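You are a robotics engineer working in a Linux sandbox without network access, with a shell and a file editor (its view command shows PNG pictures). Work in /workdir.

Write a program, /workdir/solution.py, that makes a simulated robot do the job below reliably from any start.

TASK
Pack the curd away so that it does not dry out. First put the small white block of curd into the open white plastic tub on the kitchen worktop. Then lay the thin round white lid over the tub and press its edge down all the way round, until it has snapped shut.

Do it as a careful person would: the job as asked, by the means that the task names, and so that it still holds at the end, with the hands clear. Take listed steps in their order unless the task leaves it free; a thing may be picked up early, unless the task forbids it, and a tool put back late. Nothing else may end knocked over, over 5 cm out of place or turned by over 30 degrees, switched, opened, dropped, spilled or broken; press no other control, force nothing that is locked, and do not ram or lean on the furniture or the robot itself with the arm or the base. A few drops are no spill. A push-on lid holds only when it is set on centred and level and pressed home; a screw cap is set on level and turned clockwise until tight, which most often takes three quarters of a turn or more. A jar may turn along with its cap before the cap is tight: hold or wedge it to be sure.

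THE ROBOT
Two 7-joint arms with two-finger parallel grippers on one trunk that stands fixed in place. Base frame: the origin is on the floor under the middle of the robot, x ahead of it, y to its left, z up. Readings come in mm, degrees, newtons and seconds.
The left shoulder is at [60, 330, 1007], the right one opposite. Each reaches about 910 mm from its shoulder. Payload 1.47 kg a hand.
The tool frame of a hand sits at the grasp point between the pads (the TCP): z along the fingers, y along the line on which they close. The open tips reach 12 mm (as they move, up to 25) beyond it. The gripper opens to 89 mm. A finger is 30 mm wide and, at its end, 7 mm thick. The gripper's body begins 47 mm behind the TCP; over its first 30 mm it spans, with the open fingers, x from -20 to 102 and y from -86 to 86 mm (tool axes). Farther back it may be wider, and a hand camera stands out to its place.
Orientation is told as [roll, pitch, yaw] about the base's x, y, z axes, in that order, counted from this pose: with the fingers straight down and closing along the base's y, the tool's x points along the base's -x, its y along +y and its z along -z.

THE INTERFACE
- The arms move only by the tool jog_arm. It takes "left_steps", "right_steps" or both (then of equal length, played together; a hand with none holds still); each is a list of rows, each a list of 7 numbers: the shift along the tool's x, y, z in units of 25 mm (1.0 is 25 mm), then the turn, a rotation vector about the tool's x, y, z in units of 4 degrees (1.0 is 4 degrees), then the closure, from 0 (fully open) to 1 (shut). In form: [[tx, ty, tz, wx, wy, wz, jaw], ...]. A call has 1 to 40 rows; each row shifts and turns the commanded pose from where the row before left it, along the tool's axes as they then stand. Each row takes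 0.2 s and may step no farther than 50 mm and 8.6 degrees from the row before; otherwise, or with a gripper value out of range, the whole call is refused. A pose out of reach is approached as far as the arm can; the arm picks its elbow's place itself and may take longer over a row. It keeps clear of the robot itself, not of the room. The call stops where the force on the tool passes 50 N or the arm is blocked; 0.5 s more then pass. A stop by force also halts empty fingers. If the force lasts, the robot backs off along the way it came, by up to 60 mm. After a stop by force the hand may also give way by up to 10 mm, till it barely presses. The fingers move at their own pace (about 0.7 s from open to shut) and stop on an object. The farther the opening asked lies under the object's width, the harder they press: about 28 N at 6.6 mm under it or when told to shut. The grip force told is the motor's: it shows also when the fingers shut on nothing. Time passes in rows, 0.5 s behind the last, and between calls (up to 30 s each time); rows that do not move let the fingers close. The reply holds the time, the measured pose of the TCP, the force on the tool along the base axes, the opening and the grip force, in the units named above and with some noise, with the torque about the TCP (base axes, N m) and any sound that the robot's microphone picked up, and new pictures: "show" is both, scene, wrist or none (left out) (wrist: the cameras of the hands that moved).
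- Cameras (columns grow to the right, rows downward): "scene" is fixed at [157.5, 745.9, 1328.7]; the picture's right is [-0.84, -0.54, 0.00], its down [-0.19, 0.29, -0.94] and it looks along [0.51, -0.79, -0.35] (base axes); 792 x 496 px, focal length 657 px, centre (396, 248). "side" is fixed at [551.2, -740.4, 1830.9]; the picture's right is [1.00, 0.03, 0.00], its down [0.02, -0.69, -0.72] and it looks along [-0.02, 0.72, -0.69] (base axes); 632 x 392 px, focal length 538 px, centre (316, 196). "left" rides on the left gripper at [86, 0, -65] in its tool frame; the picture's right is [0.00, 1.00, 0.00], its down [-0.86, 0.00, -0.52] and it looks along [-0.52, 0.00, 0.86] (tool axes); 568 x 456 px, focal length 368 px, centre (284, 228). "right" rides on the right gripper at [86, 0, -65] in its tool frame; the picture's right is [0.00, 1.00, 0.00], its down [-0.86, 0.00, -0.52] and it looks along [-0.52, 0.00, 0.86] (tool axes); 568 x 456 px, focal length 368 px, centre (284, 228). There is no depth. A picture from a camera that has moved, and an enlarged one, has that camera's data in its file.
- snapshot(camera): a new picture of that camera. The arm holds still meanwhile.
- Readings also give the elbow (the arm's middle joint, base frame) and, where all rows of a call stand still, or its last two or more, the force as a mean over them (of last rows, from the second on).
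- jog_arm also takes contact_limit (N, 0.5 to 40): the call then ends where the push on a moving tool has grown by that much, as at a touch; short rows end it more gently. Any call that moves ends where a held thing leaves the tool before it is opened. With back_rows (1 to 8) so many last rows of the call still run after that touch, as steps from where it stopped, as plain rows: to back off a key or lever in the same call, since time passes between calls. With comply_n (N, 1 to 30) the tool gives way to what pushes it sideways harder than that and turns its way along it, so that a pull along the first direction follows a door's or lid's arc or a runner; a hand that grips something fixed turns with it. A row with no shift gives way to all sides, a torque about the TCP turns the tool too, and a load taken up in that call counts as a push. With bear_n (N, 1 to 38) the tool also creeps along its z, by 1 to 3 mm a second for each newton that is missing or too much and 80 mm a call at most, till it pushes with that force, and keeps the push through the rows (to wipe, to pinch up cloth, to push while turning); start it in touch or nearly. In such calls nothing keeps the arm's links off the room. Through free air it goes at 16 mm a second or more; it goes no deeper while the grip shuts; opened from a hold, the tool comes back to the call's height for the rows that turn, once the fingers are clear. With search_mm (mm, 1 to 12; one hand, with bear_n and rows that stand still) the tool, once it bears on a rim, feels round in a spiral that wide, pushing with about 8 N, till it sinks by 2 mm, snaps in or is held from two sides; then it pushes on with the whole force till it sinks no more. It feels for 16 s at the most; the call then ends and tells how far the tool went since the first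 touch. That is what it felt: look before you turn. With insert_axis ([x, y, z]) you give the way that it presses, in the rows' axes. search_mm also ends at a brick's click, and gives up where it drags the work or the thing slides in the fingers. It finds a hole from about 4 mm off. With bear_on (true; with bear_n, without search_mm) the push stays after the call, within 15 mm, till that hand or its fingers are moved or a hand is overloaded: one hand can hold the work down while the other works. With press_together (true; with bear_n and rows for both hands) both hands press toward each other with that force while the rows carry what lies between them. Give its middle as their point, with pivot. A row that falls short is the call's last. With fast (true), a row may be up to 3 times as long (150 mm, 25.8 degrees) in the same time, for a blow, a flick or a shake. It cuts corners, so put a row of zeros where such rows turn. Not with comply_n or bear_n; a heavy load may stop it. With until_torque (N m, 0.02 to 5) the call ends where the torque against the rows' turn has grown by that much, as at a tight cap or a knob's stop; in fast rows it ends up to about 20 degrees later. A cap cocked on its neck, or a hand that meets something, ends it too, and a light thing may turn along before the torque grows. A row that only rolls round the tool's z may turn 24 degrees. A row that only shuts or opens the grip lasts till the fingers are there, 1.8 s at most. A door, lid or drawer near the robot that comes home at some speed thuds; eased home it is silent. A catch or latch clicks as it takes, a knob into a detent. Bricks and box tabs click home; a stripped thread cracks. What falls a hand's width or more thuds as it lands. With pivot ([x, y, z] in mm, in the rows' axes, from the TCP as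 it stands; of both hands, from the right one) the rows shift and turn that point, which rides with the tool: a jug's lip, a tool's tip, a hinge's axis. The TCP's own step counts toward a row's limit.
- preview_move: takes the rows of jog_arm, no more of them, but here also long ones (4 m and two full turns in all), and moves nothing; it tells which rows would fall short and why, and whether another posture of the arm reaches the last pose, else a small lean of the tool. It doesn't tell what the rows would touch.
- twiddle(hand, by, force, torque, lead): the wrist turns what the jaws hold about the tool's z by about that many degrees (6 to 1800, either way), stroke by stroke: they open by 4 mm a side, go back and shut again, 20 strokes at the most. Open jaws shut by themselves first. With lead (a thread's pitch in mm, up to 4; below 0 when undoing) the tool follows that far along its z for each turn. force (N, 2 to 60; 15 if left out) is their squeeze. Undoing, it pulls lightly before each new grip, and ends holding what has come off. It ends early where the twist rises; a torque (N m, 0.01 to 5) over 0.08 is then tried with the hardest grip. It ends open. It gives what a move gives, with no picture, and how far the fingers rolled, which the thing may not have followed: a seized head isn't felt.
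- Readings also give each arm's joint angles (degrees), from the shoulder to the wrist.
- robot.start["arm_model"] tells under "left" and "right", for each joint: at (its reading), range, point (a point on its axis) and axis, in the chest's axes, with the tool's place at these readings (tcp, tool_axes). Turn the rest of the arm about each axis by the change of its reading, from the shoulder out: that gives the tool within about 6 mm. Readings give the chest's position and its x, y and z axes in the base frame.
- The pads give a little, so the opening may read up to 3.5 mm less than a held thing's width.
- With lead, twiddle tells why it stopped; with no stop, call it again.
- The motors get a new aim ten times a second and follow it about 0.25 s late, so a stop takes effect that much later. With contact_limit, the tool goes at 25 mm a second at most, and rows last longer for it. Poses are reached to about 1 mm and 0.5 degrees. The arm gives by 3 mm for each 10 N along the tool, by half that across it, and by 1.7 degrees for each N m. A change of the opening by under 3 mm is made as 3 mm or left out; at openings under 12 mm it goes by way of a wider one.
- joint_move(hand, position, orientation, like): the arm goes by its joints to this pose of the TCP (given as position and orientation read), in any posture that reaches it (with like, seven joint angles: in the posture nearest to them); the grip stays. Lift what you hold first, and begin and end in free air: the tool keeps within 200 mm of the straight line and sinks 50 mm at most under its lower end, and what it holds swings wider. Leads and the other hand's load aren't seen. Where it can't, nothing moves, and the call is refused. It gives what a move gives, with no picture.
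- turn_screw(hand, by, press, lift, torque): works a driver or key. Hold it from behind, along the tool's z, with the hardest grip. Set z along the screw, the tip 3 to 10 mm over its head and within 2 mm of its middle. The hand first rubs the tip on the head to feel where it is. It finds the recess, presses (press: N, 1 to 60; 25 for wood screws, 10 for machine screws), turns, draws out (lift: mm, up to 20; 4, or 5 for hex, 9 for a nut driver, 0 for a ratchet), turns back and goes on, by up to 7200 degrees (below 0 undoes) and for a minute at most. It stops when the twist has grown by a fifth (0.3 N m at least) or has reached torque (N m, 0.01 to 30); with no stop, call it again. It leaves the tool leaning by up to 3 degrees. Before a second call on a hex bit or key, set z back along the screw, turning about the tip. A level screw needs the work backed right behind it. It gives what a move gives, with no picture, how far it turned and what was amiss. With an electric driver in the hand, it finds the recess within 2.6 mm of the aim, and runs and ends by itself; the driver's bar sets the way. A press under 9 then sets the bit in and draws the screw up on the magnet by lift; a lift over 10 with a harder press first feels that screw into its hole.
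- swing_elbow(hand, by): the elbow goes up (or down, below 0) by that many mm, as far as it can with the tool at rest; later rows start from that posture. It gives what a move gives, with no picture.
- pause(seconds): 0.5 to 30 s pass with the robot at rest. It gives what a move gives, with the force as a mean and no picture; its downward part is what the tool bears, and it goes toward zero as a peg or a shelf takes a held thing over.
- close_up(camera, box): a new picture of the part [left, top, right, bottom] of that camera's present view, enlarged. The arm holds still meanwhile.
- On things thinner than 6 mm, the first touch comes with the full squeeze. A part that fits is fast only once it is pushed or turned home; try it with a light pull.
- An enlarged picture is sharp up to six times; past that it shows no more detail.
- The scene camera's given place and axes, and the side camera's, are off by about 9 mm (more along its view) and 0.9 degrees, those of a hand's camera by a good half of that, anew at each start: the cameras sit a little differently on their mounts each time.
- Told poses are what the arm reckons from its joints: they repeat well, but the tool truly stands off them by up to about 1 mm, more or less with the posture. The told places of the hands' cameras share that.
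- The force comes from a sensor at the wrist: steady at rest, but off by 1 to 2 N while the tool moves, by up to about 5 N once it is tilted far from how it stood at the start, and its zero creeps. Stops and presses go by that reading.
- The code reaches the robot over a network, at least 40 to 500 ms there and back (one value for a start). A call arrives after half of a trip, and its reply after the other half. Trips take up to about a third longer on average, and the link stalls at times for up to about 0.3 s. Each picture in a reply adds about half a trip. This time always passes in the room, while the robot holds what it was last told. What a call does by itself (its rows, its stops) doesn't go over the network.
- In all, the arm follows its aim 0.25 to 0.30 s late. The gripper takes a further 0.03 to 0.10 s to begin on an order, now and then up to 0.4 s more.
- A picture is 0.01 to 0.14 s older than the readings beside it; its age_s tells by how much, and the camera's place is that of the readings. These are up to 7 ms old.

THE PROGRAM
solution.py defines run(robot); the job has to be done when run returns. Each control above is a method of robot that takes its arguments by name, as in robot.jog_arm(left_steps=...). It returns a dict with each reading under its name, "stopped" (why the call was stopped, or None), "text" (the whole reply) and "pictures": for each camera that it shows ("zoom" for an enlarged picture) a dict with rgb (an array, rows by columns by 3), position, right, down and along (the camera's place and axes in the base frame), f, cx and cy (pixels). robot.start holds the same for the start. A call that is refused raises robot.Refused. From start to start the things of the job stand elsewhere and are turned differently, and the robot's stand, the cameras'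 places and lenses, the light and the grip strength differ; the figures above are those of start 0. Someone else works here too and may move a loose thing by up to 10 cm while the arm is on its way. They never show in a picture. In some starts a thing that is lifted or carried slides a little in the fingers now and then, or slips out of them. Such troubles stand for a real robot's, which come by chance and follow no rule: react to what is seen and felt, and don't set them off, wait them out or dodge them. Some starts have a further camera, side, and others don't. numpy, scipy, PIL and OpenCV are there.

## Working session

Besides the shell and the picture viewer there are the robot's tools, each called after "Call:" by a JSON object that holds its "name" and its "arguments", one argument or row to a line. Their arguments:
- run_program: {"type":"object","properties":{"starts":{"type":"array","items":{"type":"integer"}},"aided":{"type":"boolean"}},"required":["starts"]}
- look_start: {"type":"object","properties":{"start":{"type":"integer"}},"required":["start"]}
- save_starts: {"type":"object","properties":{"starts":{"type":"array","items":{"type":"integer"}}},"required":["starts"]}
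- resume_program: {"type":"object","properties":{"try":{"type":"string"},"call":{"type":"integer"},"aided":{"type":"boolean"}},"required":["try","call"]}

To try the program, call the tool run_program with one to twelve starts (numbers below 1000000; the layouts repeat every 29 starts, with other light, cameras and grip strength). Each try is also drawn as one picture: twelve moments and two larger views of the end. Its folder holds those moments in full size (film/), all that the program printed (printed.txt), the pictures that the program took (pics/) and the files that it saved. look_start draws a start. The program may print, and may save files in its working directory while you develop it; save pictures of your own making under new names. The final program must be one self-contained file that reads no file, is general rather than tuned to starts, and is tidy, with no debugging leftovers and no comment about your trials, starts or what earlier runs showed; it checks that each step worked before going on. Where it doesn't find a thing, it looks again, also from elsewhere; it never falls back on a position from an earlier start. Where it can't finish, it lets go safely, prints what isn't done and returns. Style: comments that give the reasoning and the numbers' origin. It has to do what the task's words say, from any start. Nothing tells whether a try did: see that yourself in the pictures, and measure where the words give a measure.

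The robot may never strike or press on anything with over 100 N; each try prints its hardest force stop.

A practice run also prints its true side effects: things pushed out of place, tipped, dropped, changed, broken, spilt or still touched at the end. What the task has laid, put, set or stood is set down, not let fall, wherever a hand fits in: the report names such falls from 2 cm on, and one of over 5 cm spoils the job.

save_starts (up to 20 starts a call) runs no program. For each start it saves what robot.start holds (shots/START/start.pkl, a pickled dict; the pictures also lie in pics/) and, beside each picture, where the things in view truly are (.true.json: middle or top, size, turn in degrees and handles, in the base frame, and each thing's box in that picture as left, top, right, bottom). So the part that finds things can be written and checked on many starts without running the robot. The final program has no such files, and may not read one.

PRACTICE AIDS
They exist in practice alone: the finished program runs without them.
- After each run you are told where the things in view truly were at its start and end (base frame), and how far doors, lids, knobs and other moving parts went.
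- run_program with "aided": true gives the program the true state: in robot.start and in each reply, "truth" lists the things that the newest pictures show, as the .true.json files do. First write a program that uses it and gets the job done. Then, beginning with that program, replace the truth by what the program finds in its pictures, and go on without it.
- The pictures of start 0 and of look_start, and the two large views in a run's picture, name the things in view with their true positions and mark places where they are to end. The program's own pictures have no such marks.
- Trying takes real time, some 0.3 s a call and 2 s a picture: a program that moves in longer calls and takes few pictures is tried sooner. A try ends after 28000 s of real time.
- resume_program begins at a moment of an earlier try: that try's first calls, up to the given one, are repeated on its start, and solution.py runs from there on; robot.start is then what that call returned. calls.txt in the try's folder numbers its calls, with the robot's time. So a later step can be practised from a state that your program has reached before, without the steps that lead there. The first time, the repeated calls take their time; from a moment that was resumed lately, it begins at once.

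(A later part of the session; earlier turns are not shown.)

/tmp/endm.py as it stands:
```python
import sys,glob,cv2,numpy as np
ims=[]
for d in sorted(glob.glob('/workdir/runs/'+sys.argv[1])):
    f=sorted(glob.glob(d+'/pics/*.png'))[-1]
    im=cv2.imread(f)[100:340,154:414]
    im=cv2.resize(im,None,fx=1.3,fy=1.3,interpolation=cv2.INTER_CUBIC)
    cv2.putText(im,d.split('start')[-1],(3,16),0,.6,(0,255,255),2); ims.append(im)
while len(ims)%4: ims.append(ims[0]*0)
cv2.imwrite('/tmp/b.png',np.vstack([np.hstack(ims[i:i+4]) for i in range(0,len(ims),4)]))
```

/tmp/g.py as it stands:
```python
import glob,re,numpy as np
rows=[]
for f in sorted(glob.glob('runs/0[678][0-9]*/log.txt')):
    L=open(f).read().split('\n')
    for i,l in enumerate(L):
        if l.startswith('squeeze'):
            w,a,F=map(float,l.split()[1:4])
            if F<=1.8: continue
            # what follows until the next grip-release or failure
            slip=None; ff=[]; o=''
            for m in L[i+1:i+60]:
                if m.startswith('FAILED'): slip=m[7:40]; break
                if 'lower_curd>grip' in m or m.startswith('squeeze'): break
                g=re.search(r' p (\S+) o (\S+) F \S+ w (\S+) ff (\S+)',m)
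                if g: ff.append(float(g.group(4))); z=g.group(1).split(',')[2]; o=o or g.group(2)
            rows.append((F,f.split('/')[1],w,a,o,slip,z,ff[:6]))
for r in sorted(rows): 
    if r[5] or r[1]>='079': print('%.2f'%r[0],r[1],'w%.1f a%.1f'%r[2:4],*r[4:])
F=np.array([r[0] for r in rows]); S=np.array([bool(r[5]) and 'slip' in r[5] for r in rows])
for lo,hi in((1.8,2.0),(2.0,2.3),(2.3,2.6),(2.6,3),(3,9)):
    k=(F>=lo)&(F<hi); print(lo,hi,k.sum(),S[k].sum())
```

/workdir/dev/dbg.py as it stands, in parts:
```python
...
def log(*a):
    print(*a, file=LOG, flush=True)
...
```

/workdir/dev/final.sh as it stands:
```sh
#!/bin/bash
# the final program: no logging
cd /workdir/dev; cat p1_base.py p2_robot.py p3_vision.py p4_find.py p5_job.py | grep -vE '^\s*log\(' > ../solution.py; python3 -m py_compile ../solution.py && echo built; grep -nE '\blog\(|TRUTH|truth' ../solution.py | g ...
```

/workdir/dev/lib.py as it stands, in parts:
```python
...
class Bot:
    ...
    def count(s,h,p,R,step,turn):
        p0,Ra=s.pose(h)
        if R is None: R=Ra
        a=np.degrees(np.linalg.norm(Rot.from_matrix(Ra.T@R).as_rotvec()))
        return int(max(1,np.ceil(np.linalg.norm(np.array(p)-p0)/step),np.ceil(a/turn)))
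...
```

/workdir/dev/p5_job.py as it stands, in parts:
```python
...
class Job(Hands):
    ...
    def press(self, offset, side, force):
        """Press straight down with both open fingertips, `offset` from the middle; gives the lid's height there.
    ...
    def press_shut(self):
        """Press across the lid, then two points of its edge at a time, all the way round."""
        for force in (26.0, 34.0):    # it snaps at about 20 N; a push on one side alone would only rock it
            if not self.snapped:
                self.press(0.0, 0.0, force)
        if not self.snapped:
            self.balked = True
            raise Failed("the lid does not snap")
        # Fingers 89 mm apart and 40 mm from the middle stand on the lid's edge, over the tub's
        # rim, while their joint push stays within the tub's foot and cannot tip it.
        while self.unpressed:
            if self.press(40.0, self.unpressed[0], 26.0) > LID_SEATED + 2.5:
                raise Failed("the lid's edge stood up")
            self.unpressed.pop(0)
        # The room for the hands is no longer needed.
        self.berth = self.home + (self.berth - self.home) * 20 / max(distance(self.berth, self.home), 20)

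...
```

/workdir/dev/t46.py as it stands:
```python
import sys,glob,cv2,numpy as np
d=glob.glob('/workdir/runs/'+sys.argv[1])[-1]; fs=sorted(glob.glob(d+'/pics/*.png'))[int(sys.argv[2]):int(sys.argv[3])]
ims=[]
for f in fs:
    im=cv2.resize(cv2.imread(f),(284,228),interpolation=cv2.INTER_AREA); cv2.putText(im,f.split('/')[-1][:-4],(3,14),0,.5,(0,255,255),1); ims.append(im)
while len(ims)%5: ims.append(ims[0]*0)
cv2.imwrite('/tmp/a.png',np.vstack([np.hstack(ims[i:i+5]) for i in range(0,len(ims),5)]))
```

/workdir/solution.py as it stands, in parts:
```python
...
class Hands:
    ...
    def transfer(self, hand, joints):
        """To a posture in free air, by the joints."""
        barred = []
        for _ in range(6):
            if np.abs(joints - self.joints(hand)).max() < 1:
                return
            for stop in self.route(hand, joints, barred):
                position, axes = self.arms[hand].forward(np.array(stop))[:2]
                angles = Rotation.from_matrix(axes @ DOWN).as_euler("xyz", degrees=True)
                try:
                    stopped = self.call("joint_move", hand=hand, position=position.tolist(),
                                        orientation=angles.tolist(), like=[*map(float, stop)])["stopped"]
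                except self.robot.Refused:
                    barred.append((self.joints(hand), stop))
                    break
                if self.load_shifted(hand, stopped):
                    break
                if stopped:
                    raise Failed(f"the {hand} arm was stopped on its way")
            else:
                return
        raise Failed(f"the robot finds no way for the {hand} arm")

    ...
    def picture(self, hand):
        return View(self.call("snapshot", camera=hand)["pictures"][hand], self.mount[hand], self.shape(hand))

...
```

```bash
cd /workdir && cat > /tmp/h3.py <<'E'
import glob,re,numpy as np
G={}
for f in sorted(glob.glob('runs/0[678][0-9]*/log.txt')):
    L=open(f).read().split('\n')
    k=[i for i,l in enumerate(L) if 'heard: snap' in l]
    if not k: continue
    k=k[0]; prev=[l for l in L[max(k-4,0):k] if re.match(r'\d+ ',l)][-2:]
    kind='press' if any('press>shift' in l for l in prev) else 'early'
    h=[float(l.split()[-1]) for l in L[k:] if l.startswith('touch')][-6:]
    z=re.findall(r'cap [\d.-]+,[\d.-]+,([\d.]+) t(\d+)','\n'.join(L[k:]))
    if h: G.setdefault(kind,[]).append((round(np.mean(h),1),round(np.ptp(h),1),z[-1] if z else None))
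for k,v in G.items():
    print(k,len(v),sorted(x[0] for x in v)); print('  spread',sorted(x[1] for x in v)); import collections; print('  ',collections.Counter(x[2] for x in v))
E
python3 /tmp/h3.py | sed 's/np.float64//g; s/[()]//g'
```

```text
press 64 [954.6, 954.8, 954.8, 955.4, 955.4, 955.6, 955.6, 955.7, 955.7, 955.8, 955.8, 955.9, 955.9, 955.9, 955.9, 956.1, 956.1, 956.1, 956.1, 956.1, 956.1, 956.1, 956.1, 956.1, 956.1, 956.1, 956.2, 956.2, 956.2, 956.2, 956.2, 956.2, 956.2, 956.3, 956.3, 956.3, 956.3, 956.3, 956.4, 956.4, 956.4, 956.4, 956.4, 956.4, 956.4, 956.4, 956.5, 956.5, 956.5, 956.6, 956.6, 956.6, 956.6, 956.6, 956.7, 956.7, 956.8, 956.9, 957.0, 957.1, 957.2, 957.4, 957.5, 957.6]
  spread [0.2, 0.2, 0.2, 0.2, 0.2, 0.2, 0.2, 0.2, 0.2, 0.2, 0.2, 0.2, 0.2, 0.2, 0.3, 0.3, 0.3, 0.3, 0.3, 0.3, 0.3, 0.3, 0.3, 0.3, 0.3, 0.3, 0.3, 0.3, 0.3, 0.3, 0.3, 0.3, 0.3, 0.3, 0.3, 0.3, 0.4, 0.4, 0.4, 0.4, 0.4, 0.4, 0.4, 0.4, 0.4, 0.4, 0.4, 0.4, 0.4, 0.4, 0.4, 0.4, 0.4, 0.4, 0.4, 0.4, 0.4, 0.5, 0.5, 0.5, 0.5, 0.6, 0.7, 0.7]
   Counter{'951.0', '0': 64}
early 16 [955.8, 955.8, 957.0, 957.1, 957.1, 957.2, 957.4, 957.4, 957.4, 957.5, 957.5, 957.5, 957.7, 957.9, 957.9, 958.0]
  spread [0.1, 0.2, 0.2, 0.2, 0.2, 0.3, 0.3, 0.3, 0.4, 0.4, 0.4, 0.4, 0.4, 0.5, 0.5, 0.5]
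   Counter{'952.0', '0': 16}
```

```bash
cd /workdir/dev && cat > /tmp/x.py <<'E'
s=open('p5_job.py').read()
a='''            if not self.snapped:
                self.press(0.0, 0.0, force)
        if not self.snapped:
            self.balked = True
'''
b='''            self.press(0.0, 0.0, force)
            if self.snapped:
                break
        else:
            self.balked = True
'''
assert s.count(a)==1
open('p5_job.py','w').write(s.replace(a,b))
E
python3 /tmp/x.py && ./final.sh; awk 'length>120' ../solution.py; diff final_b.py.txt ../solution.py; cp ../solution.py final_c.py.txt
```

```text
built
886a887
>         self.balked = False            # the lid has just refused to snap: it is not seated, however it feels
1501a1503
>         balked, self.balked = self.balked, False
1503c1505,1506
<             if self.lid_height(np.zeros(3)) < LID_SEATED + 2.4:    # the middle of a cocked lid stands 3 mm higher
---
>             # A touch is good to 1 mm. A cocked lid stands 3 mm higher in the middle, and its sides differ by 3 to 5.
>             if not balked and self.lid_height(np.zeros(3)) < LID_SEATED + 1.2:
1506a1510,1511
>             if self.snapped or not balked and np.linalg.norm(off) < 1.5:
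>                 return True
1549,1551c1554,1558
<             if not self.snapped:
<                 self.press(0.0, 0.0, force)
<         if not self.snapped:
---
>             self.press(0.0, 0.0, force)
>             if self.snapped:
>                 break
>         else:
>             self.balked = True
```

Call:
{"name": "run_program", "arguments": {
  "starts": [3061,3062,3063,3064,3065,3066,3067,3068,3069,3070,3071,3072]
}}

```text
start 3061: the program ran to its end; ended at 404 s after 180 calls; force stops 0; side effects: none; picture: runs/090_start3061/film.png
truly, at the start (base frame, mm): curd block middle [712.0, 261.0, 850.0], turned 171.0 degrees; cream tub middle [701.0, 24.0, 891.0], turned 98.0 degrees
truly, at the end (base frame, mm): curd block middle [704.0, 14.0, 854.0], turned -152.0 degrees; cheese tub top [700.0, 22.0, 834.0], turned 98.0 degrees; cream tub middle [700.0, 22.0, 891.0], turned 98.0 degrees
truly, parts that move: stereo tuning knob turns from 0 (shut) to 270 (open) degrees: 0 at the start, 0 to 0 on the way, 0 at the end; stereo volume knob turns from 0 (shut) to 240 (open) degrees: 0 at the start, 0 to 0 on the way, 0 at the end; far cassette flap turns from 0 (shut) to 38 (open) degrees: -0 at the start, -0 to -0 on the way, -0 at the end; stereo power knob turns from 0 (shut) to 70 (open) degrees: 0 at the start, 0 to 0 on the way, 0 at the end; near cassette flap turns from 0 (shut) to 38 (open) degrees: -0 at the start, -0 to -0 on the way, -0 at the end; middle kitchen drawer slides from 0 (shut) to 343 (open) mm: 0 at the start, 0 to 0 on the way, 0 at the end; far kitchen drawer slides from 0 (shut) to 343 (open) mm: 0 at the start, 0 to 0 on the way, 0 at the end; near kitchen drawer slides from 0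 (shut) to 343 (open) mm: 0 at the start, 0 to 0 on the way, 0 at the end
The curd is in the tub; the lid has snapped shut and is pressed down all the way round.

start 3062: the program ran to its end; ended at 496 s after 291 calls; force stops 0; side effects: none; picture: runs/090_start3062/film.png
truly, at the start (base frame, mm): curd block middle [719.0, 370.0, 850.0], turned -168.0 degrees; cheese tub top [676.0, 33.0, 834.0], turned 80.0 degrees; cream tub middle [676.0, 33.0, 891.0], turned 80.0 degrees; honey jar lid middle [610.0, 557.0, 936.0], turned -120.0 degrees; cream tub cap middle [630.0, -150.0, 835.0], turned 180.0 degrees; honey jar middle [610.0, 557.0, 883.0], turned -120.0 degrees
truly, at the end (base frame, mm): curd block middle [692.0, 31.0, 859.0], turned 141.0 degrees; cheese tub top [676.0, 25.0, 834.0], turned 81.0 degrees; cream tub middle [676.0, 25.0, 891.0], turned 81.0 degrees; honey jar lid middle [610.0, 557.0, 936.0], turned -120.0 degrees; cream tub cap middle [676.0, 25.0, 951.0], turned 178.0 degrees; honey jar middle [610.0, 557.0, 883.0], turned -120.0 degrees
truly, parts that move: far kitchen drawer slides from 0 (shut) to 343 (open) mm: 0 at the start, 0 to 0 on the way, 0 at the end; stereo tuning knob turns from 0 (shut) to 270 (open) degrees: 0 at the start, 0 to 0 on the way, 0 at the end; stereo volume knob turns from 0 (shut) to 240 (open) degrees: 0 at the start, 0 to 0 on the way, 0 at the end; far cassette flap turns from 0 (shut) to 38 (open) degrees: -0 at the start, -0 to -0 on the way, -0 at the end; stereo power knob turns from 0 (shut) to 70 (open) degrees: 0 at the start, 0 to 0 on the way, 0 at the end; near cassette flap turns from 0 (shut) to 38 (open) degrees: -0 at the start, -0 to -0 on the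 way, -0 at the end; middle kitchen drawer slides from 0 (shut) to 343 (open) mm: 0 at the start, 0 to 0 on the way, 0 at the end; near kitchen drawer slides from 0 (shut) to 343 (open) mm: 0 at the start, 0 to 0 on the way, 0 at the end
Trying again: what the left hand held slipped out.
Trying again: what the left hand held slipped out.
Trying again: what the left hand held slipped out.
The curd is in the tub; the lid has snapped shut and is pressed down all the way round.

start 3063: the program ran to its end; ended at 357 s after 190 calls; force stops 0; side effects: none; picture: runs/090_start3063/film.png
truly, at the start (base frame, mm): curd block middle [740.0, 283.0, 850.0], turned -176.0 degrees; cream tub middle [611.0, 156.0, 891.0], turned -73.0 degrees
truly, at the end (base frame, mm): curd block middle [615.0, 148.0, 854.0], turned -154.0 degrees; cream tub middle [610.0, 154.0, 891.0], turned -73.0 degrees; cream tub cap middle [610.0, 154.0, 951.0], turned 179.0 degrees
truly, parts that move: far kitchen drawer slides from 0 (shut) to 343 (open) mm: 0 at the start, 0 to 0 on the way, 0 at the end; stereo tuning knob turns from 0 (shut) to 270 (open) degrees: 0 at the start, 0 to 0 on the way, 0 at the end; stereo volume knob turns from 0 (shut) to 240 (open) degrees: 0 at the start, 0 to 0 on the way, 0 at the end; far cassette flap turns from 0 (shut) to 38 (open) degrees: -0 at the start, -0 to -0 on the way, -0 at the end; stereo power knob turns from 0 (shut) to 70 (open) degrees: 0 at the start, 0 to 0 on the way, 0 at the end; near cassette flap turns from 0 (shut) to 38 (open) degrees: -0 at the start, -0 to -0 on the way, -0 at the end; middle kitchen drawer slides from 0 (shut) to 343 (open) mm: 0 at the start, 0 to 0 on the way, 0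 at the end; near kitchen drawer slides from 0 (shut) to 343 (open) mm: 0 at the start, 0 to 0 on the way, 0 at the end
Trying again: what the left hand held slipped out.
The curd is in the tub; the lid has snapped shut and is pressed down all the way round.

start 3064: the program ran to its end; ended at 347 s after 167 calls; force stops 0; side effects: none; picture: runs/090_start3064/film.png
truly, at the start (base frame, mm): curd block middle [682.0, 324.0, 850.0], turned 53.0 degrees; cheese tub top [669.0, 157.0, 834.0], turned -34.0 degrees; cream tub middle [669.0, 157.0, 891.0], turned -34.0 degrees; honey jar lid middle [610.0, 511.0, 936.0], turned -120.0 degrees
truly, at the end (base frame, mm): curd block middle [665.0, 161.0, 854.0], turned 55.0 degrees; cream tub middle [671.0, 154.0, 891.0], turned -33.0 degrees; honey jar lid middle [610.0, 511.0, 936.0], turned -120.0 degrees
truly, parts that move: far kitchen drawer slides from 0 (shut) to 343 (open) mm: 0 at the start, 0 to 0 on the way, 0 at the end; stereo tuning knob turns from 0 (shut) to 270 (open) degrees: 0 at the start, 0 to 0 on the way, 0 at the end; stereo volume knob turns from 0 (shut) to 240 (open) degrees: 0 at the start, 0 to 0 on the way, 0 at the end; stereo power knob turns from 0 (shut) to 70 (open) degrees: 0 at the start, 0 to 0 on the way, 0 at the end; far cassette flap turns from 0 (shut) to 38 (open) degrees: -0 at the start, -0 to -0 on the way, -0 at the end; near cassette flap turns from 0 (shut) to 38 (open) degrees: -0 at the start, -0 to -0 on the way, -0 at the end; middle kitchen drawer slides from 0 (shut) to 343 (open) mm: 0 at the start, 0 to 0 on the way, 0 at the end
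The curd is in the tub; the lid has snapped shut and is pressed down all the way round.

start 3065: the program ran to its end; ended at 510 s after 243 calls; force stops 0; side effects: none; picture: runs/090_start3065/film.png
truly, at the start (base frame, mm): curd block middle [707.0, 321.0, 850.0], turned 149.0 degrees; cheese tub top [821.0, 145.0, 834.0], turned -117.0 degrees; cream tub middle [821.0, 145.0, 891.0], turned -117.0 degrees; cream tub cap middle [680.0, -100.0, 835.0], turned 180.0 degrees; honey jar lid middle [660.0, 616.0, 936.0], turned -120.0 degrees
truly, at the end (base frame, mm): curd block middle [822.0, 131.0, 854.0], turned -118.0 degrees; cream tub middle [794.0, 141.0, 891.0], turned -114.0 degrees; honey jar lid middle [660.0, 616.0, 936.0], turned -120.0 degrees
truly, parts that move: far kitchen drawer slides from 0 (shut) to 343 (open) mm: 0 at the start, 0 to 0 on the way, 0 at the end; stereo tuning knob turns from 0 (shut) to 270 (open) degrees: 0 at the start, 0 to 0 on the way, 0 at the end; stereo volume knob turns from 0 (shut) to 240 (open) degrees: 0 at the start, 0 to 0 on the way, 0 at the end; far cassette flap turns from 0 (shut) to 38 (open) degrees: -0 at the start, -0 to -0 on the way, -0 at the end; stereo power knob turns from 0 (shut) to 70 (open) degrees: 0 at the start, 0 to 0 on the way, 0 at the end; near cassette flap turns from 0 (shut) to 38 (open) degrees: -0 at the start, -0 to -0 on the way, -0 at the end; middle kitchen drawer slides from 0 (shut) to 343 (open) mm: 0 at the start, 0 to 0 on the way, 0 at the end; fourth wall cupboard door turns from 0 (shut) to 100 (open) degrees: 0 at the start, 0 to 0 on the way, 0 at the end
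Trying again: the tub stands where the lid cannot be brought.
The curd is in the tub; the lid has snapped shut and is pressed down all the way round.

start 3066: the program ran to its end; ended at 311 s after 164 calls; force stops 0; side effects: none; picture: runs/090_start3066/film.png
truly, at the start (base frame, mm): curd block middle [638.0, 276.0, 850.0], turned -101.0 degrees; cream tub middle [640.0, 50.0, 891.0], turned -76.0 degrees
truly, at the end (base frame, mm): curd block middle [641.0, 43.0, 854.0], turned -107.0 degrees; cream tub middle [638.0, 49.0, 891.0], turned -77.0 degrees
truly, parts that move: stereo tuning knob turns from 0 (shut) to 270 (open) degrees: 0 at the start, 0 to 0 on the way, 0 at the end; far kitchen drawer slides from 0 (shut) to 343 (open) mm: 0 at the start, 0 to 0 on the way, 0 at the end; stereo volume knob turns from 0 (shut) to 240 (open) degrees: 0 at the start, 0 to 0 on the way, 0 at the end; stereo power knob turns from 0 (shut) to 70 (open) degrees: 0 at the start, 0 to 0 on the way, 0 at the end; far cassette flap turns from 0 (shut) to 38 (open) degrees: -0 at the start, -0 to -0 on the way, -0 at the end; near cassette flap turns from 0 (shut) to 38 (open) degrees: -0 at the start, -0 to -0 on the way, -0 at the end; middle kitchen drawer slides from 0 (shut) to 343 (open) mm: 0 at the start, 0 to 0 on the way, 0 at the end; near kitchen drawer slides from 0 (shut) to 343 (open) mm: 0 at the start, 0 to 0 on the way, 0 at the end
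The curd is in the tub; the lid has snapped shut and is pressed down all the way round.

start 3067: the program ran to its end; ended at 437 s after 208 calls; force stops 0; side effects: none; picture: runs/090_start3067/film.png
truly, at the start (base frame, mm): curd block middle [604.0, 265.0, 850.0], turned -160.0 degrees; cream tub middle [677.0, 33.0, 891.0], turned 15.0 degrees
truly, at the end (base frame, mm): curd block middle [683.0, 31.0, 854.0], turned 97.0 degrees; cream tub middle [670.0, 27.0, 891.0], turned 13.0 degrees
truly, parts that move: stereo tuning knob turns from 0 (shut) to 270 (open) degrees: 0 at the start, 0 to 0 on the way, 0 at the end; stereo volume knob turns from 0 (shut) to 240 (open) degrees: 0 at the start, 0 to 0 on the way, 0 at the end; stereo power knob turns from 0 (shut) to 70 (open) degrees: 0 at the start, 0 to 0 on the way, 0 at the end; far cassette flap turns from 0 (shut) to 38 (open) degrees: -0 at the start, -0 to -0 on the way, -0 at the end; near cassette flap turns from 0 (shut) to 38 (open) degrees: -0 at the start, -0 to -0 on the way, -0 at the end; middle kitchen drawer slides from 0 (shut) to 343 (open) mm: 0 at the start, 0 to 0 on the way, 0 at the end; far kitchen drawer slides from 0 (shut) to 343 (open) mm: 0 at the start, 0 to 0 on the way, 0 at the end; near kitchen drawer slides from 0 (shut) to 343 (open) mm: 0 at the start, 0 to 0 on the way, 0 at the end
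The curd is in the tub; the lid has snapped shut and is pressed down all the way round.

start 3068: the program ran to its end; ended at 391 s after 204 calls; force stops 0; side effects: none; picture: runs/090_start3068/film.png
truly, at the start (base frame, mm): curd block middle [554.0, 315.0, 850.0], turned 37.0 degrees; cream tub middle [650.0, 158.0, 891.0], turned -163.0 degrees
truly, at the end (base frame, mm): curd block middle [641.0, 160.0, 854.0], turned 34.0 degrees; cream tub middle [648.0, 157.0, 891.0], turned -165.0 degrees
truly, parts that move: far kitchen drawer slides from 0 (shut) to 343 (open) mm: 0 at the start, 0 to 0 on the way, 0 at the end; stereo tuning knob turns from 0 (shut) to 270 (open) degrees: 0 at the start, 0 to 0 on the way, 0 at the end; stereo volume knob turns from 0 (shut) to 240 (open) degrees: 0 at the start, 0 to 0 on the way, 0 at the end; far cassette flap turns from 0 (shut) to 38 (open) degrees: -0 at the start, -0 to -0 on the way, -0 at the end; stereo power knob turns from 0 (shut) to 70 (open) degrees: 0 at the start, 0 to 0 on the way, 0 at the end; near cassette flap turns from 0 (shut) to 38 (open) degrees: -0 at the start, -0 to -0 on the way, -0 at the end; middle kitchen drawer slides from 0 (shut) to 343 (open) mm: 0 at the start, 0 to 0 on the way, 0 at the end; near kitchen drawer slides from 0 (shut) to 343 (open) mm: 0 at the start, 0 to 0 on the way, 0 at the end
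The curd is in the tub; the lid has snapped shut and is pressed down all the way round.

start 3069: the program ran to its end; ended at 377 s after 204 calls; force stops 0; side effects: none; picture: runs/090_start3069/film.png
truly, at the start (base frame, mm): curd block middle [695.0, 307.0, 850.0], turned 100.0 degrees; cream tub middle [712.0, 11.0, 891.0], turned 0.0 degrees; cream tub cap middle [630.0, -150.0, 835.0], turned 180.0 degrees
truly, at the end (base frame, mm): curd block middle [727.0, -13.0, 854.0], turned 134.0 degrees; cream tub middle [709.0, 10.0, 891.0], turned 0.0 degrees; cream tub cap middle [709.0, 10.0, 951.0], turned -179.0 degrees
truly, parts that move: far kitchen drawer slides from 0 (shut) to 343 (open) mm: 0 at the start, 0 to 0 on the way, 0 at the end; stereo tuning knob turns from 0 (shut) to 270 (open) degrees: 0 at the start, 0 to 0 on the way, 0 at the end; stereo volume knob turns from 0 (shut) to 240 (open) degrees: 0 at the start, 0 to 0 on the way, 0 at the end; stereo power knob turns from 0 (shut) to 70 (open) degrees: 0 at the start, 0 to 0 on the way, 0 at the end; far cassette flap turns from 0 (shut) to 38 (open) degrees: -0 at the start, -0 to -0 on the way, -0 at the end; near cassette flap turns from 0 (shut) to 38 (open) degrees: -0 at the start, -0 to -0 on the way, -0 at the end; middle kitchen drawer slides from 0 (shut) to 343 (open) mm: 0 at the start, 0 to 0 on the way, 0 at the end; near kitchen drawer slides from 0 (shut) to 343 (open) mm: 0 at the start, 0 to 0 on the way, 0 at the end
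Trying again: the curd is no longer where it was.
The curd is in the tub; the lid has snapped shut and is pressed down all the way round.

start 3070: the program ran to its end; ended at 358 s after 174 calls; force stops 0; side effects: none; picture: runs/090_start3070/film.png
truly, at the start (base frame, mm): curd block middle [749.0, 269.0, 850.0], turned -62.0 degrees; cheese tub top [728.0, 44.0, 834.0], turned -171.0 degrees; cream tub middle [728.0, 44.0, 891.0], turned -171.0 degrees; honey jar lid middle [660.0, 493.0, 936.0], turned -120.0 degrees
truly, at the end (base frame, mm): curd block middle [719.0, 37.0, 854.0], turned -93.0 degrees; cheese tub top [727.0, 42.0, 834.0], turned -171.0 degrees; cream tub middle [727.0, 42.0, 891.0], turned -171.0 degrees; honey jar lid middle [660.0, 493.0, 936.0], turned -120.0 degrees
truly, parts that move: stereo tuning knob turns from 0 (shut) to 270 (open) degrees: 0 at the start, 0 to 0 on the way, 0 at the end; stereo volume knob turns from 0 (shut) to 240 (open) degrees: 0 at the start, 0 to 0 on the way, 0 at the end; stereo power knob turns from 0 (shut) to 70 (open) degrees: 0 at the start, 0 to 0 on the way, 0 at the end; far cassette flap turns from 0 (shut) to 38 (open) degrees: -0 at the start, -0 to -0 on the way, -0 at the end; near cassette flap turns from 0 (shut) to 38 (open) degrees: -0 at the start, -0 to -0 on the way, -0 at the end; middle kitchen drawer slides from 0 (shut) to 343 (open) mm: 0 at the start, 0 to 0 on the way, 0 at the end; far kitchen drawer slides from 0 (shut) to 343 (open) mm: 0 at the start, 0 to 0 on the way, 0 at the end; near kitchen drawer slides from 0 (shut) to 343 (open) mm: 0 at the start, 0 to 0 on the way, 0 at the end
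The curd is in the tub; the lid has snapped shut and is pressed down all the way round.

start 3071: the program ran to its end; ended at 353 s after 200 calls; force stops 0; side effects: none; picture: runs/090_start3071/film.png
truly, at the start (base frame, mm): curd block middle [628.0, 374.0, 850.0], turned 35.0 degrees; cream tub middle [641.0, 146.0, 891.0], turned 152.0 degrees
truly, at the end (base frame, mm): curd block middle [641.0, 146.0, 854.0], turned 1.0 degrees; cream tub middle [646.0, 143.0, 891.0], turned 152.0 degrees; cream tub cap middle [646.0, 143.0, 951.0], turned 179.0 degrees
truly, parts that move: far kitchen drawer slides from 0 (shut) to 343 (open) mm: 0 at the start, 0 to 0 on the way, 0 at the end; stereo tuning knob turns from 0 (shut) to 270 (open) degrees: 0 at the start, 0 to 0 on the way, 0 at the end; stereo volume knob turns from 0 (shut) to 240 (open) degrees: 0 at the start, 0 to 0 on the way, 0 at the end; far cassette flap turns from 0 (shut) to 38 (open) degrees: -0 at the start, -0 to -0 on the way, -0 at the end; stereo power knob turns from 0 (shut) to 70 (open) degrees: 0 at the start, 0 to 0 on the way, 0 at the end; near cassette flap turns from 0 (shut) to 38 (open) degrees: -0 at the start, -0 to -0 on the way, -0 at the end; middle kitchen drawer slides from 0 (shut) to 343 (open) mm: 0 at the start, 0 to 0 on the way, 0 at the end; near kitchen drawer slides from 0 (shut) to 343 (open) mm: 0 at the start, 0 to 0 on the way, 0 at the end
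Trying again: the curd is no longer where it was.
Trying again: what the left hand held slipped out.
The curd is in the tub; the lid has snapped shut and is pressed down all the way round.

start 3072: the program ran to its end; ended at 444 s after 215 calls; force stops 0; side effects: none; picture: runs/090_start3072/film.png
truly, at the start (base frame, mm): curd block middle [699.0, 347.0, 850.0], turned -103.0 degrees; cream tub middle [670.0, 139.0, 891.0], turned 168.0 degrees
truly, at the end (base frame, mm): curd block middle [681.0, 130.0, 854.0], turned -103.0 degrees; cream tub middle [670.0, 133.0, 891.0], turned 167.0 degrees
truly, parts that move: far kitchen drawer slides from 0 (shut) to 343 (open) mm: 0 at the start, 0 to 0 on the way, 0 at the end; stereo tuning knob turns from 0 (shut) to 270 (open) degrees: 0 at the start, 0 to 0 on the way, 0 at the end; stereo volume knob turns from 0 (shut) to 240 (open) degrees: 0 at the start, 0 to 0 on the way, 0 at the end; far cassette flap turns from 0 (shut) to 38 (open) degrees: -0 at the start, -0 to -0 on the way, -0 at the end; stereo power knob turns from 0 (shut) to 70 (open) degrees: 0 at the start, 0 to 0 on the way, 0 at the end; near cassette flap turns from 0 (shut) to 38 (open) degrees: -0 at the start, -0 to -0 on the way, -0 at the end; middle kitchen drawer slides from 0 (shut) to 343 (open) mm: 0 at the start, 0 to 0 on the way, 0 at the end; near kitchen drawer slides from 0 (shut) to 343 (open) mm: 0 at the start, 0 to 0 on the way, 0 at the end
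The curd is in the tub; the lid has snapped shut and is pressed down all the way round.
```

```bash
cd /workdir; python3 - <<'E'
import glob,re,collections
C={}
for d in sorted(glob.glob('runs/0[6-9][0-9]_start*')):
    n=int(d[5:8])
    if n in (63,64,66,67,70,74,75,76,77,78,80,81,87,88,89): continue
    try: t=open(d+'/printed.txt').read(); s=open(d+'/solution.py').read()
    except Exception: continue
    m=re.search(r'asked = width - ([\d.]+)',s); 
    k=t.count('left hand held slipped')
    C.setdefault(m.group(1) if m else '?',collections.Counter())[k]+=1
for k,v in C.items(): print(k,sorted(v.items()))
E
awk '{print $4}' runs/090_start3062/calls.txt | tr '\n' ' ' | sed 's/joint_move/J/g; s/jog_arm/j/g; s/snapshot/S/g; s/pause/p/g'; python3 /tmp/endm.py '090_*'; python3 dev/t46.py 090_start3062 14 39
```

```text
? [(0, 37), (1, 7)]
8 [(0, 27), (1, 7)]
6.5 [(0, 63), (1, 7), (3, 2), (4, 1)]
J S J S J J S J S J S J S J J S J S J S J S J S S J S J J j S j j j p p p j j j p p p p J j S J S J S J S J S j J J j S j j j p p p j j p p p j j p p p j j p p p j j p p p j j p p p p j J j S J S J S J S j J j S j j j p p p j j p p p j j p p p j j p p p p j J j S J S j J j S j j j p p p j j p p p j j p p p j j j j S j S j j j j j J j S S S j J j j j j J j S J S J S J S J J S j J j p j j j J j S J S J J S j J j j j j j j j S j j j j S j j j j J S J S j J j p j j j J S j p j j j J J S j p j j j J J S j p j j j J S j p j j j J S j p j j j J S j p j j j J S j p j j j J S J S J J 
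```

View /tmp/a.png

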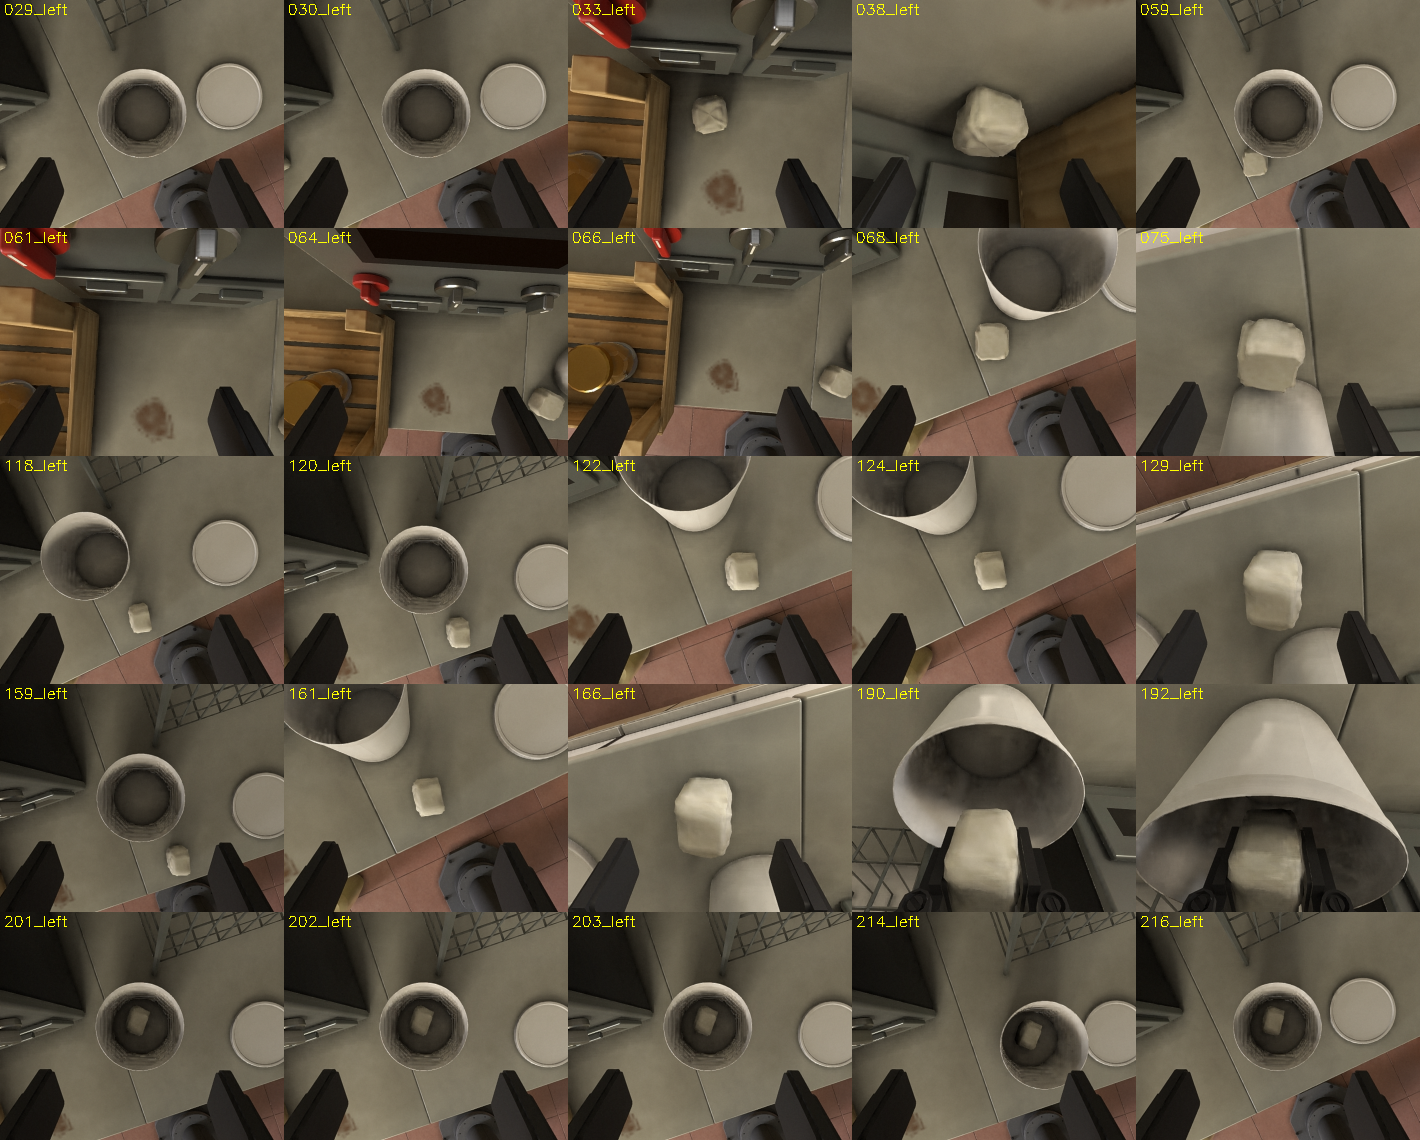

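```bash
cd /workdir && cat >> /tmp/g.py <<'E'
print('regrasps after a slip:')
prev=None; out=[]
for r in rows:
    if prev is not None and prev[1]==r[1] and prev[5] and 'slip' in prev[5]:
        out.append((round(r[0],2),r[1],'SLIP' if r[5] and 'slip' in r[5] else 'held',round(float(np.median(r[7])),1)))
    prev=r
for o in sorted(out): print(*o)
E
python3 /tmp/g.py | sed -n '/regrasps/,$p'; grep -il "broken" runs/0[6-9]*/printed.txt | head; grep -n "def squeeze_curd" -A18 dev/p5_job.py
```

```text
regrasps after a slip:
1.83 079_start1024 SLIP 1.0
2.0 062_start1011 held 1.9
2.17 069_start3001 held 1.1
2.17 071_start1027 held 1.6
2.2 079_start1024 SLIP 1.1
2.23 079_start1024 held 1.4
2.3 060_start8 held 1.6
2.3 065_start1019 held 1.6
2.33 079_start1024 SLIP 2.0
2.37 071_start1026 held 2.2
2.37 082_start1006 held 1.6
3.2 062_start1007 held 2.7
3.2 062_start1010 held 2.6
290:    def squeeze_curd(self, hand, width):
291-        """Grip a curd of this width with about 2.5 N.
292-
293-        It weighs 1.3 N and is held from 1.5 N on. It dents from 7 N on, which the jaws reach when
294-        they bounce on a grip of 4 N, or step on while in touch: so each try starts from clear of it.
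295-        """
296-        asked = width - 6.5    # 3 mm for the outline's lumps, then 2 mm for each newton; rather too light at first
297-        while asked > min(width, CURD_W) - 16:    # a curd taken askew turns square to the fingers and gets narrower
298-            self.grip(hand, width + 8)
299-            self.grip(hand, asked)
300-            force = self.squeeze(hand)
301-            log('squeeze', width, asked, force)
302-            if force > 1.8:
303-                return
304-            asked -= 1.5 * (2.5 - force)
305-        raise Failed("the fingers closed on nothing")
306-
307-    def take_curd(self, hand, plan, yaw, outline):
308-        opening, before, grasp, axes, lift = plan
```

View /tmp/b.png

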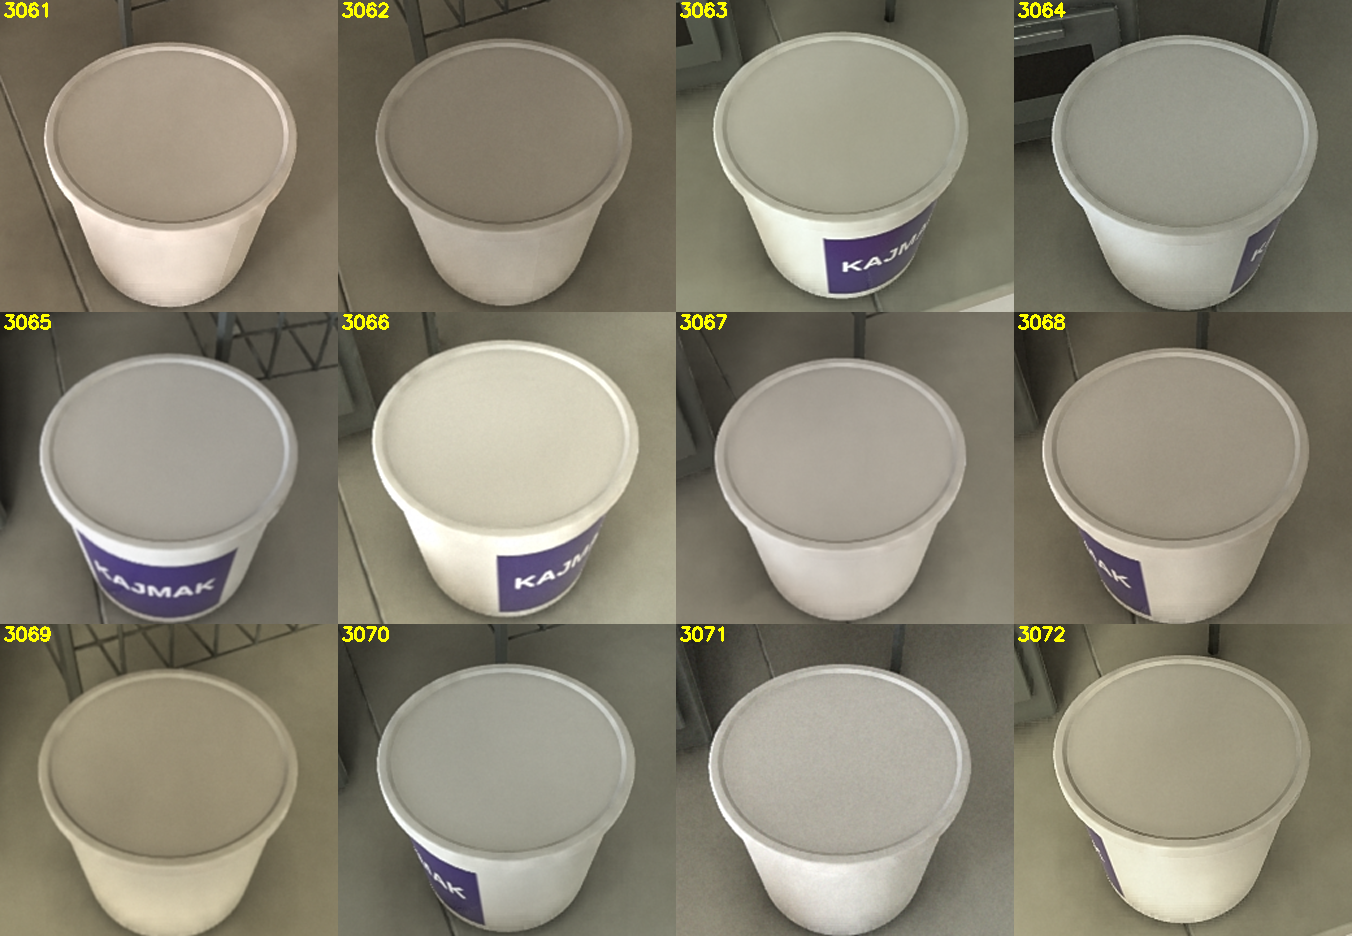

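```bash
cd /workdir; cmp solution.py dev/final_c.py.txt && echo same; wc solution.py; grep -n "def squeeze_curd" -A45 solution.py
```

```text
same
 1658 11577 88583 solution.py
1160:    def squeeze_curd(self, hand, width):
1161-        """Grip a curd of this width with about 2.5 N.
1162-
1163-        It weighs 1.3 N and is held from 1.5 N on. It dents from 7 N on, which the jaws reach when
1164-        they bounce on a grip of 4 N, or step on while in touch: so each try starts from clear of it.
1165-        """
1166-        asked = width - 6.5    # 3 mm for the outline's lumps, then 2 mm for each newton; rather too light at first
1167-        while asked > min(width, CURD_W) - 16:    # a curd taken askew turns square to the fingers and gets narrower
1168-            self.grip(hand, width + 8)
1169-            self.grip(hand, asked)
1170-            force = self.squeeze(hand)
1171-            if force > 1.8:
1172-                return
1173-            asked -= 1.5 * (2.5 - force)
1174-        raise Failed("the fingers closed on nothing")
1175-
1176-    def take_curd(self, hand, plan, yaw, outline):
1177-        opening, before, grasp, axes, lift = plan
1178-        self.park(OTHER[hand])
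1179-        self.grip(hand, opening)
1180-        self.transfer(hand, before)
1181-        self.move(hand, grasp - 48 * axes[:, 2], axes)
1182-        self.confirm("curd", self.curd, curd_is_at(self.picture(hand), self.curd, yaw))    # from just above it
1183-        if self.line(hand, grasp, axes, step=3.0, contact_limit=3.0):
1184-            raise Failed("the fingers met something beside the curd")
1185-        # To a hand that leans sideways, the curd is wider than its outline.
1186-        self.squeeze_curd(hand, np.ptp(outline @ axes[:2, 1]) + abs(axes[2, 1]) * CURD_H / 2)
1187-        self.load[hand], self.taken_at[hand] = self.holding_curd(*self.pose(hand)), (grasp, axes, lift)
1188-        self.move(hand, lift[0], step=5.0)
1189-        self.move(hand, lift[1], step=15.0)
1190-
1191-    def plan_drop(self, hand):
1192-        """Posture over the tub and pose inside it, for the least fall with the curd about level; or None.
1193-
1194-        The hand is wider than the tub: it is lowered until it is 2 mm from the wall with its jaws opened.
1195-        """
1196-        now = self.pose(hand)[1]
1197-        held_yaw = np.degrees(np.arctan2(-now[0, 1], now[1, 1]))
1198-        held_lean = np.degrees(np.arcsin(now[:, 2] @ bearing(held_yaw)))
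1199-        curd = self.load[hand]
1200-        shape = np.vstack([hand_balls(self.width(hand) + 9), curd])
1201-        options = []
1202-        for lean, aside in itertools.product(range(-32, 33, 4), (-16, -8, 0, 8, 16)):
1203-            axes = downward(0, lean)
1204-            balls = placed(curd, 0, axes)
1205-            position = at([aside, 0] - balls[:, :2].mean(0), RIM + 60)
```

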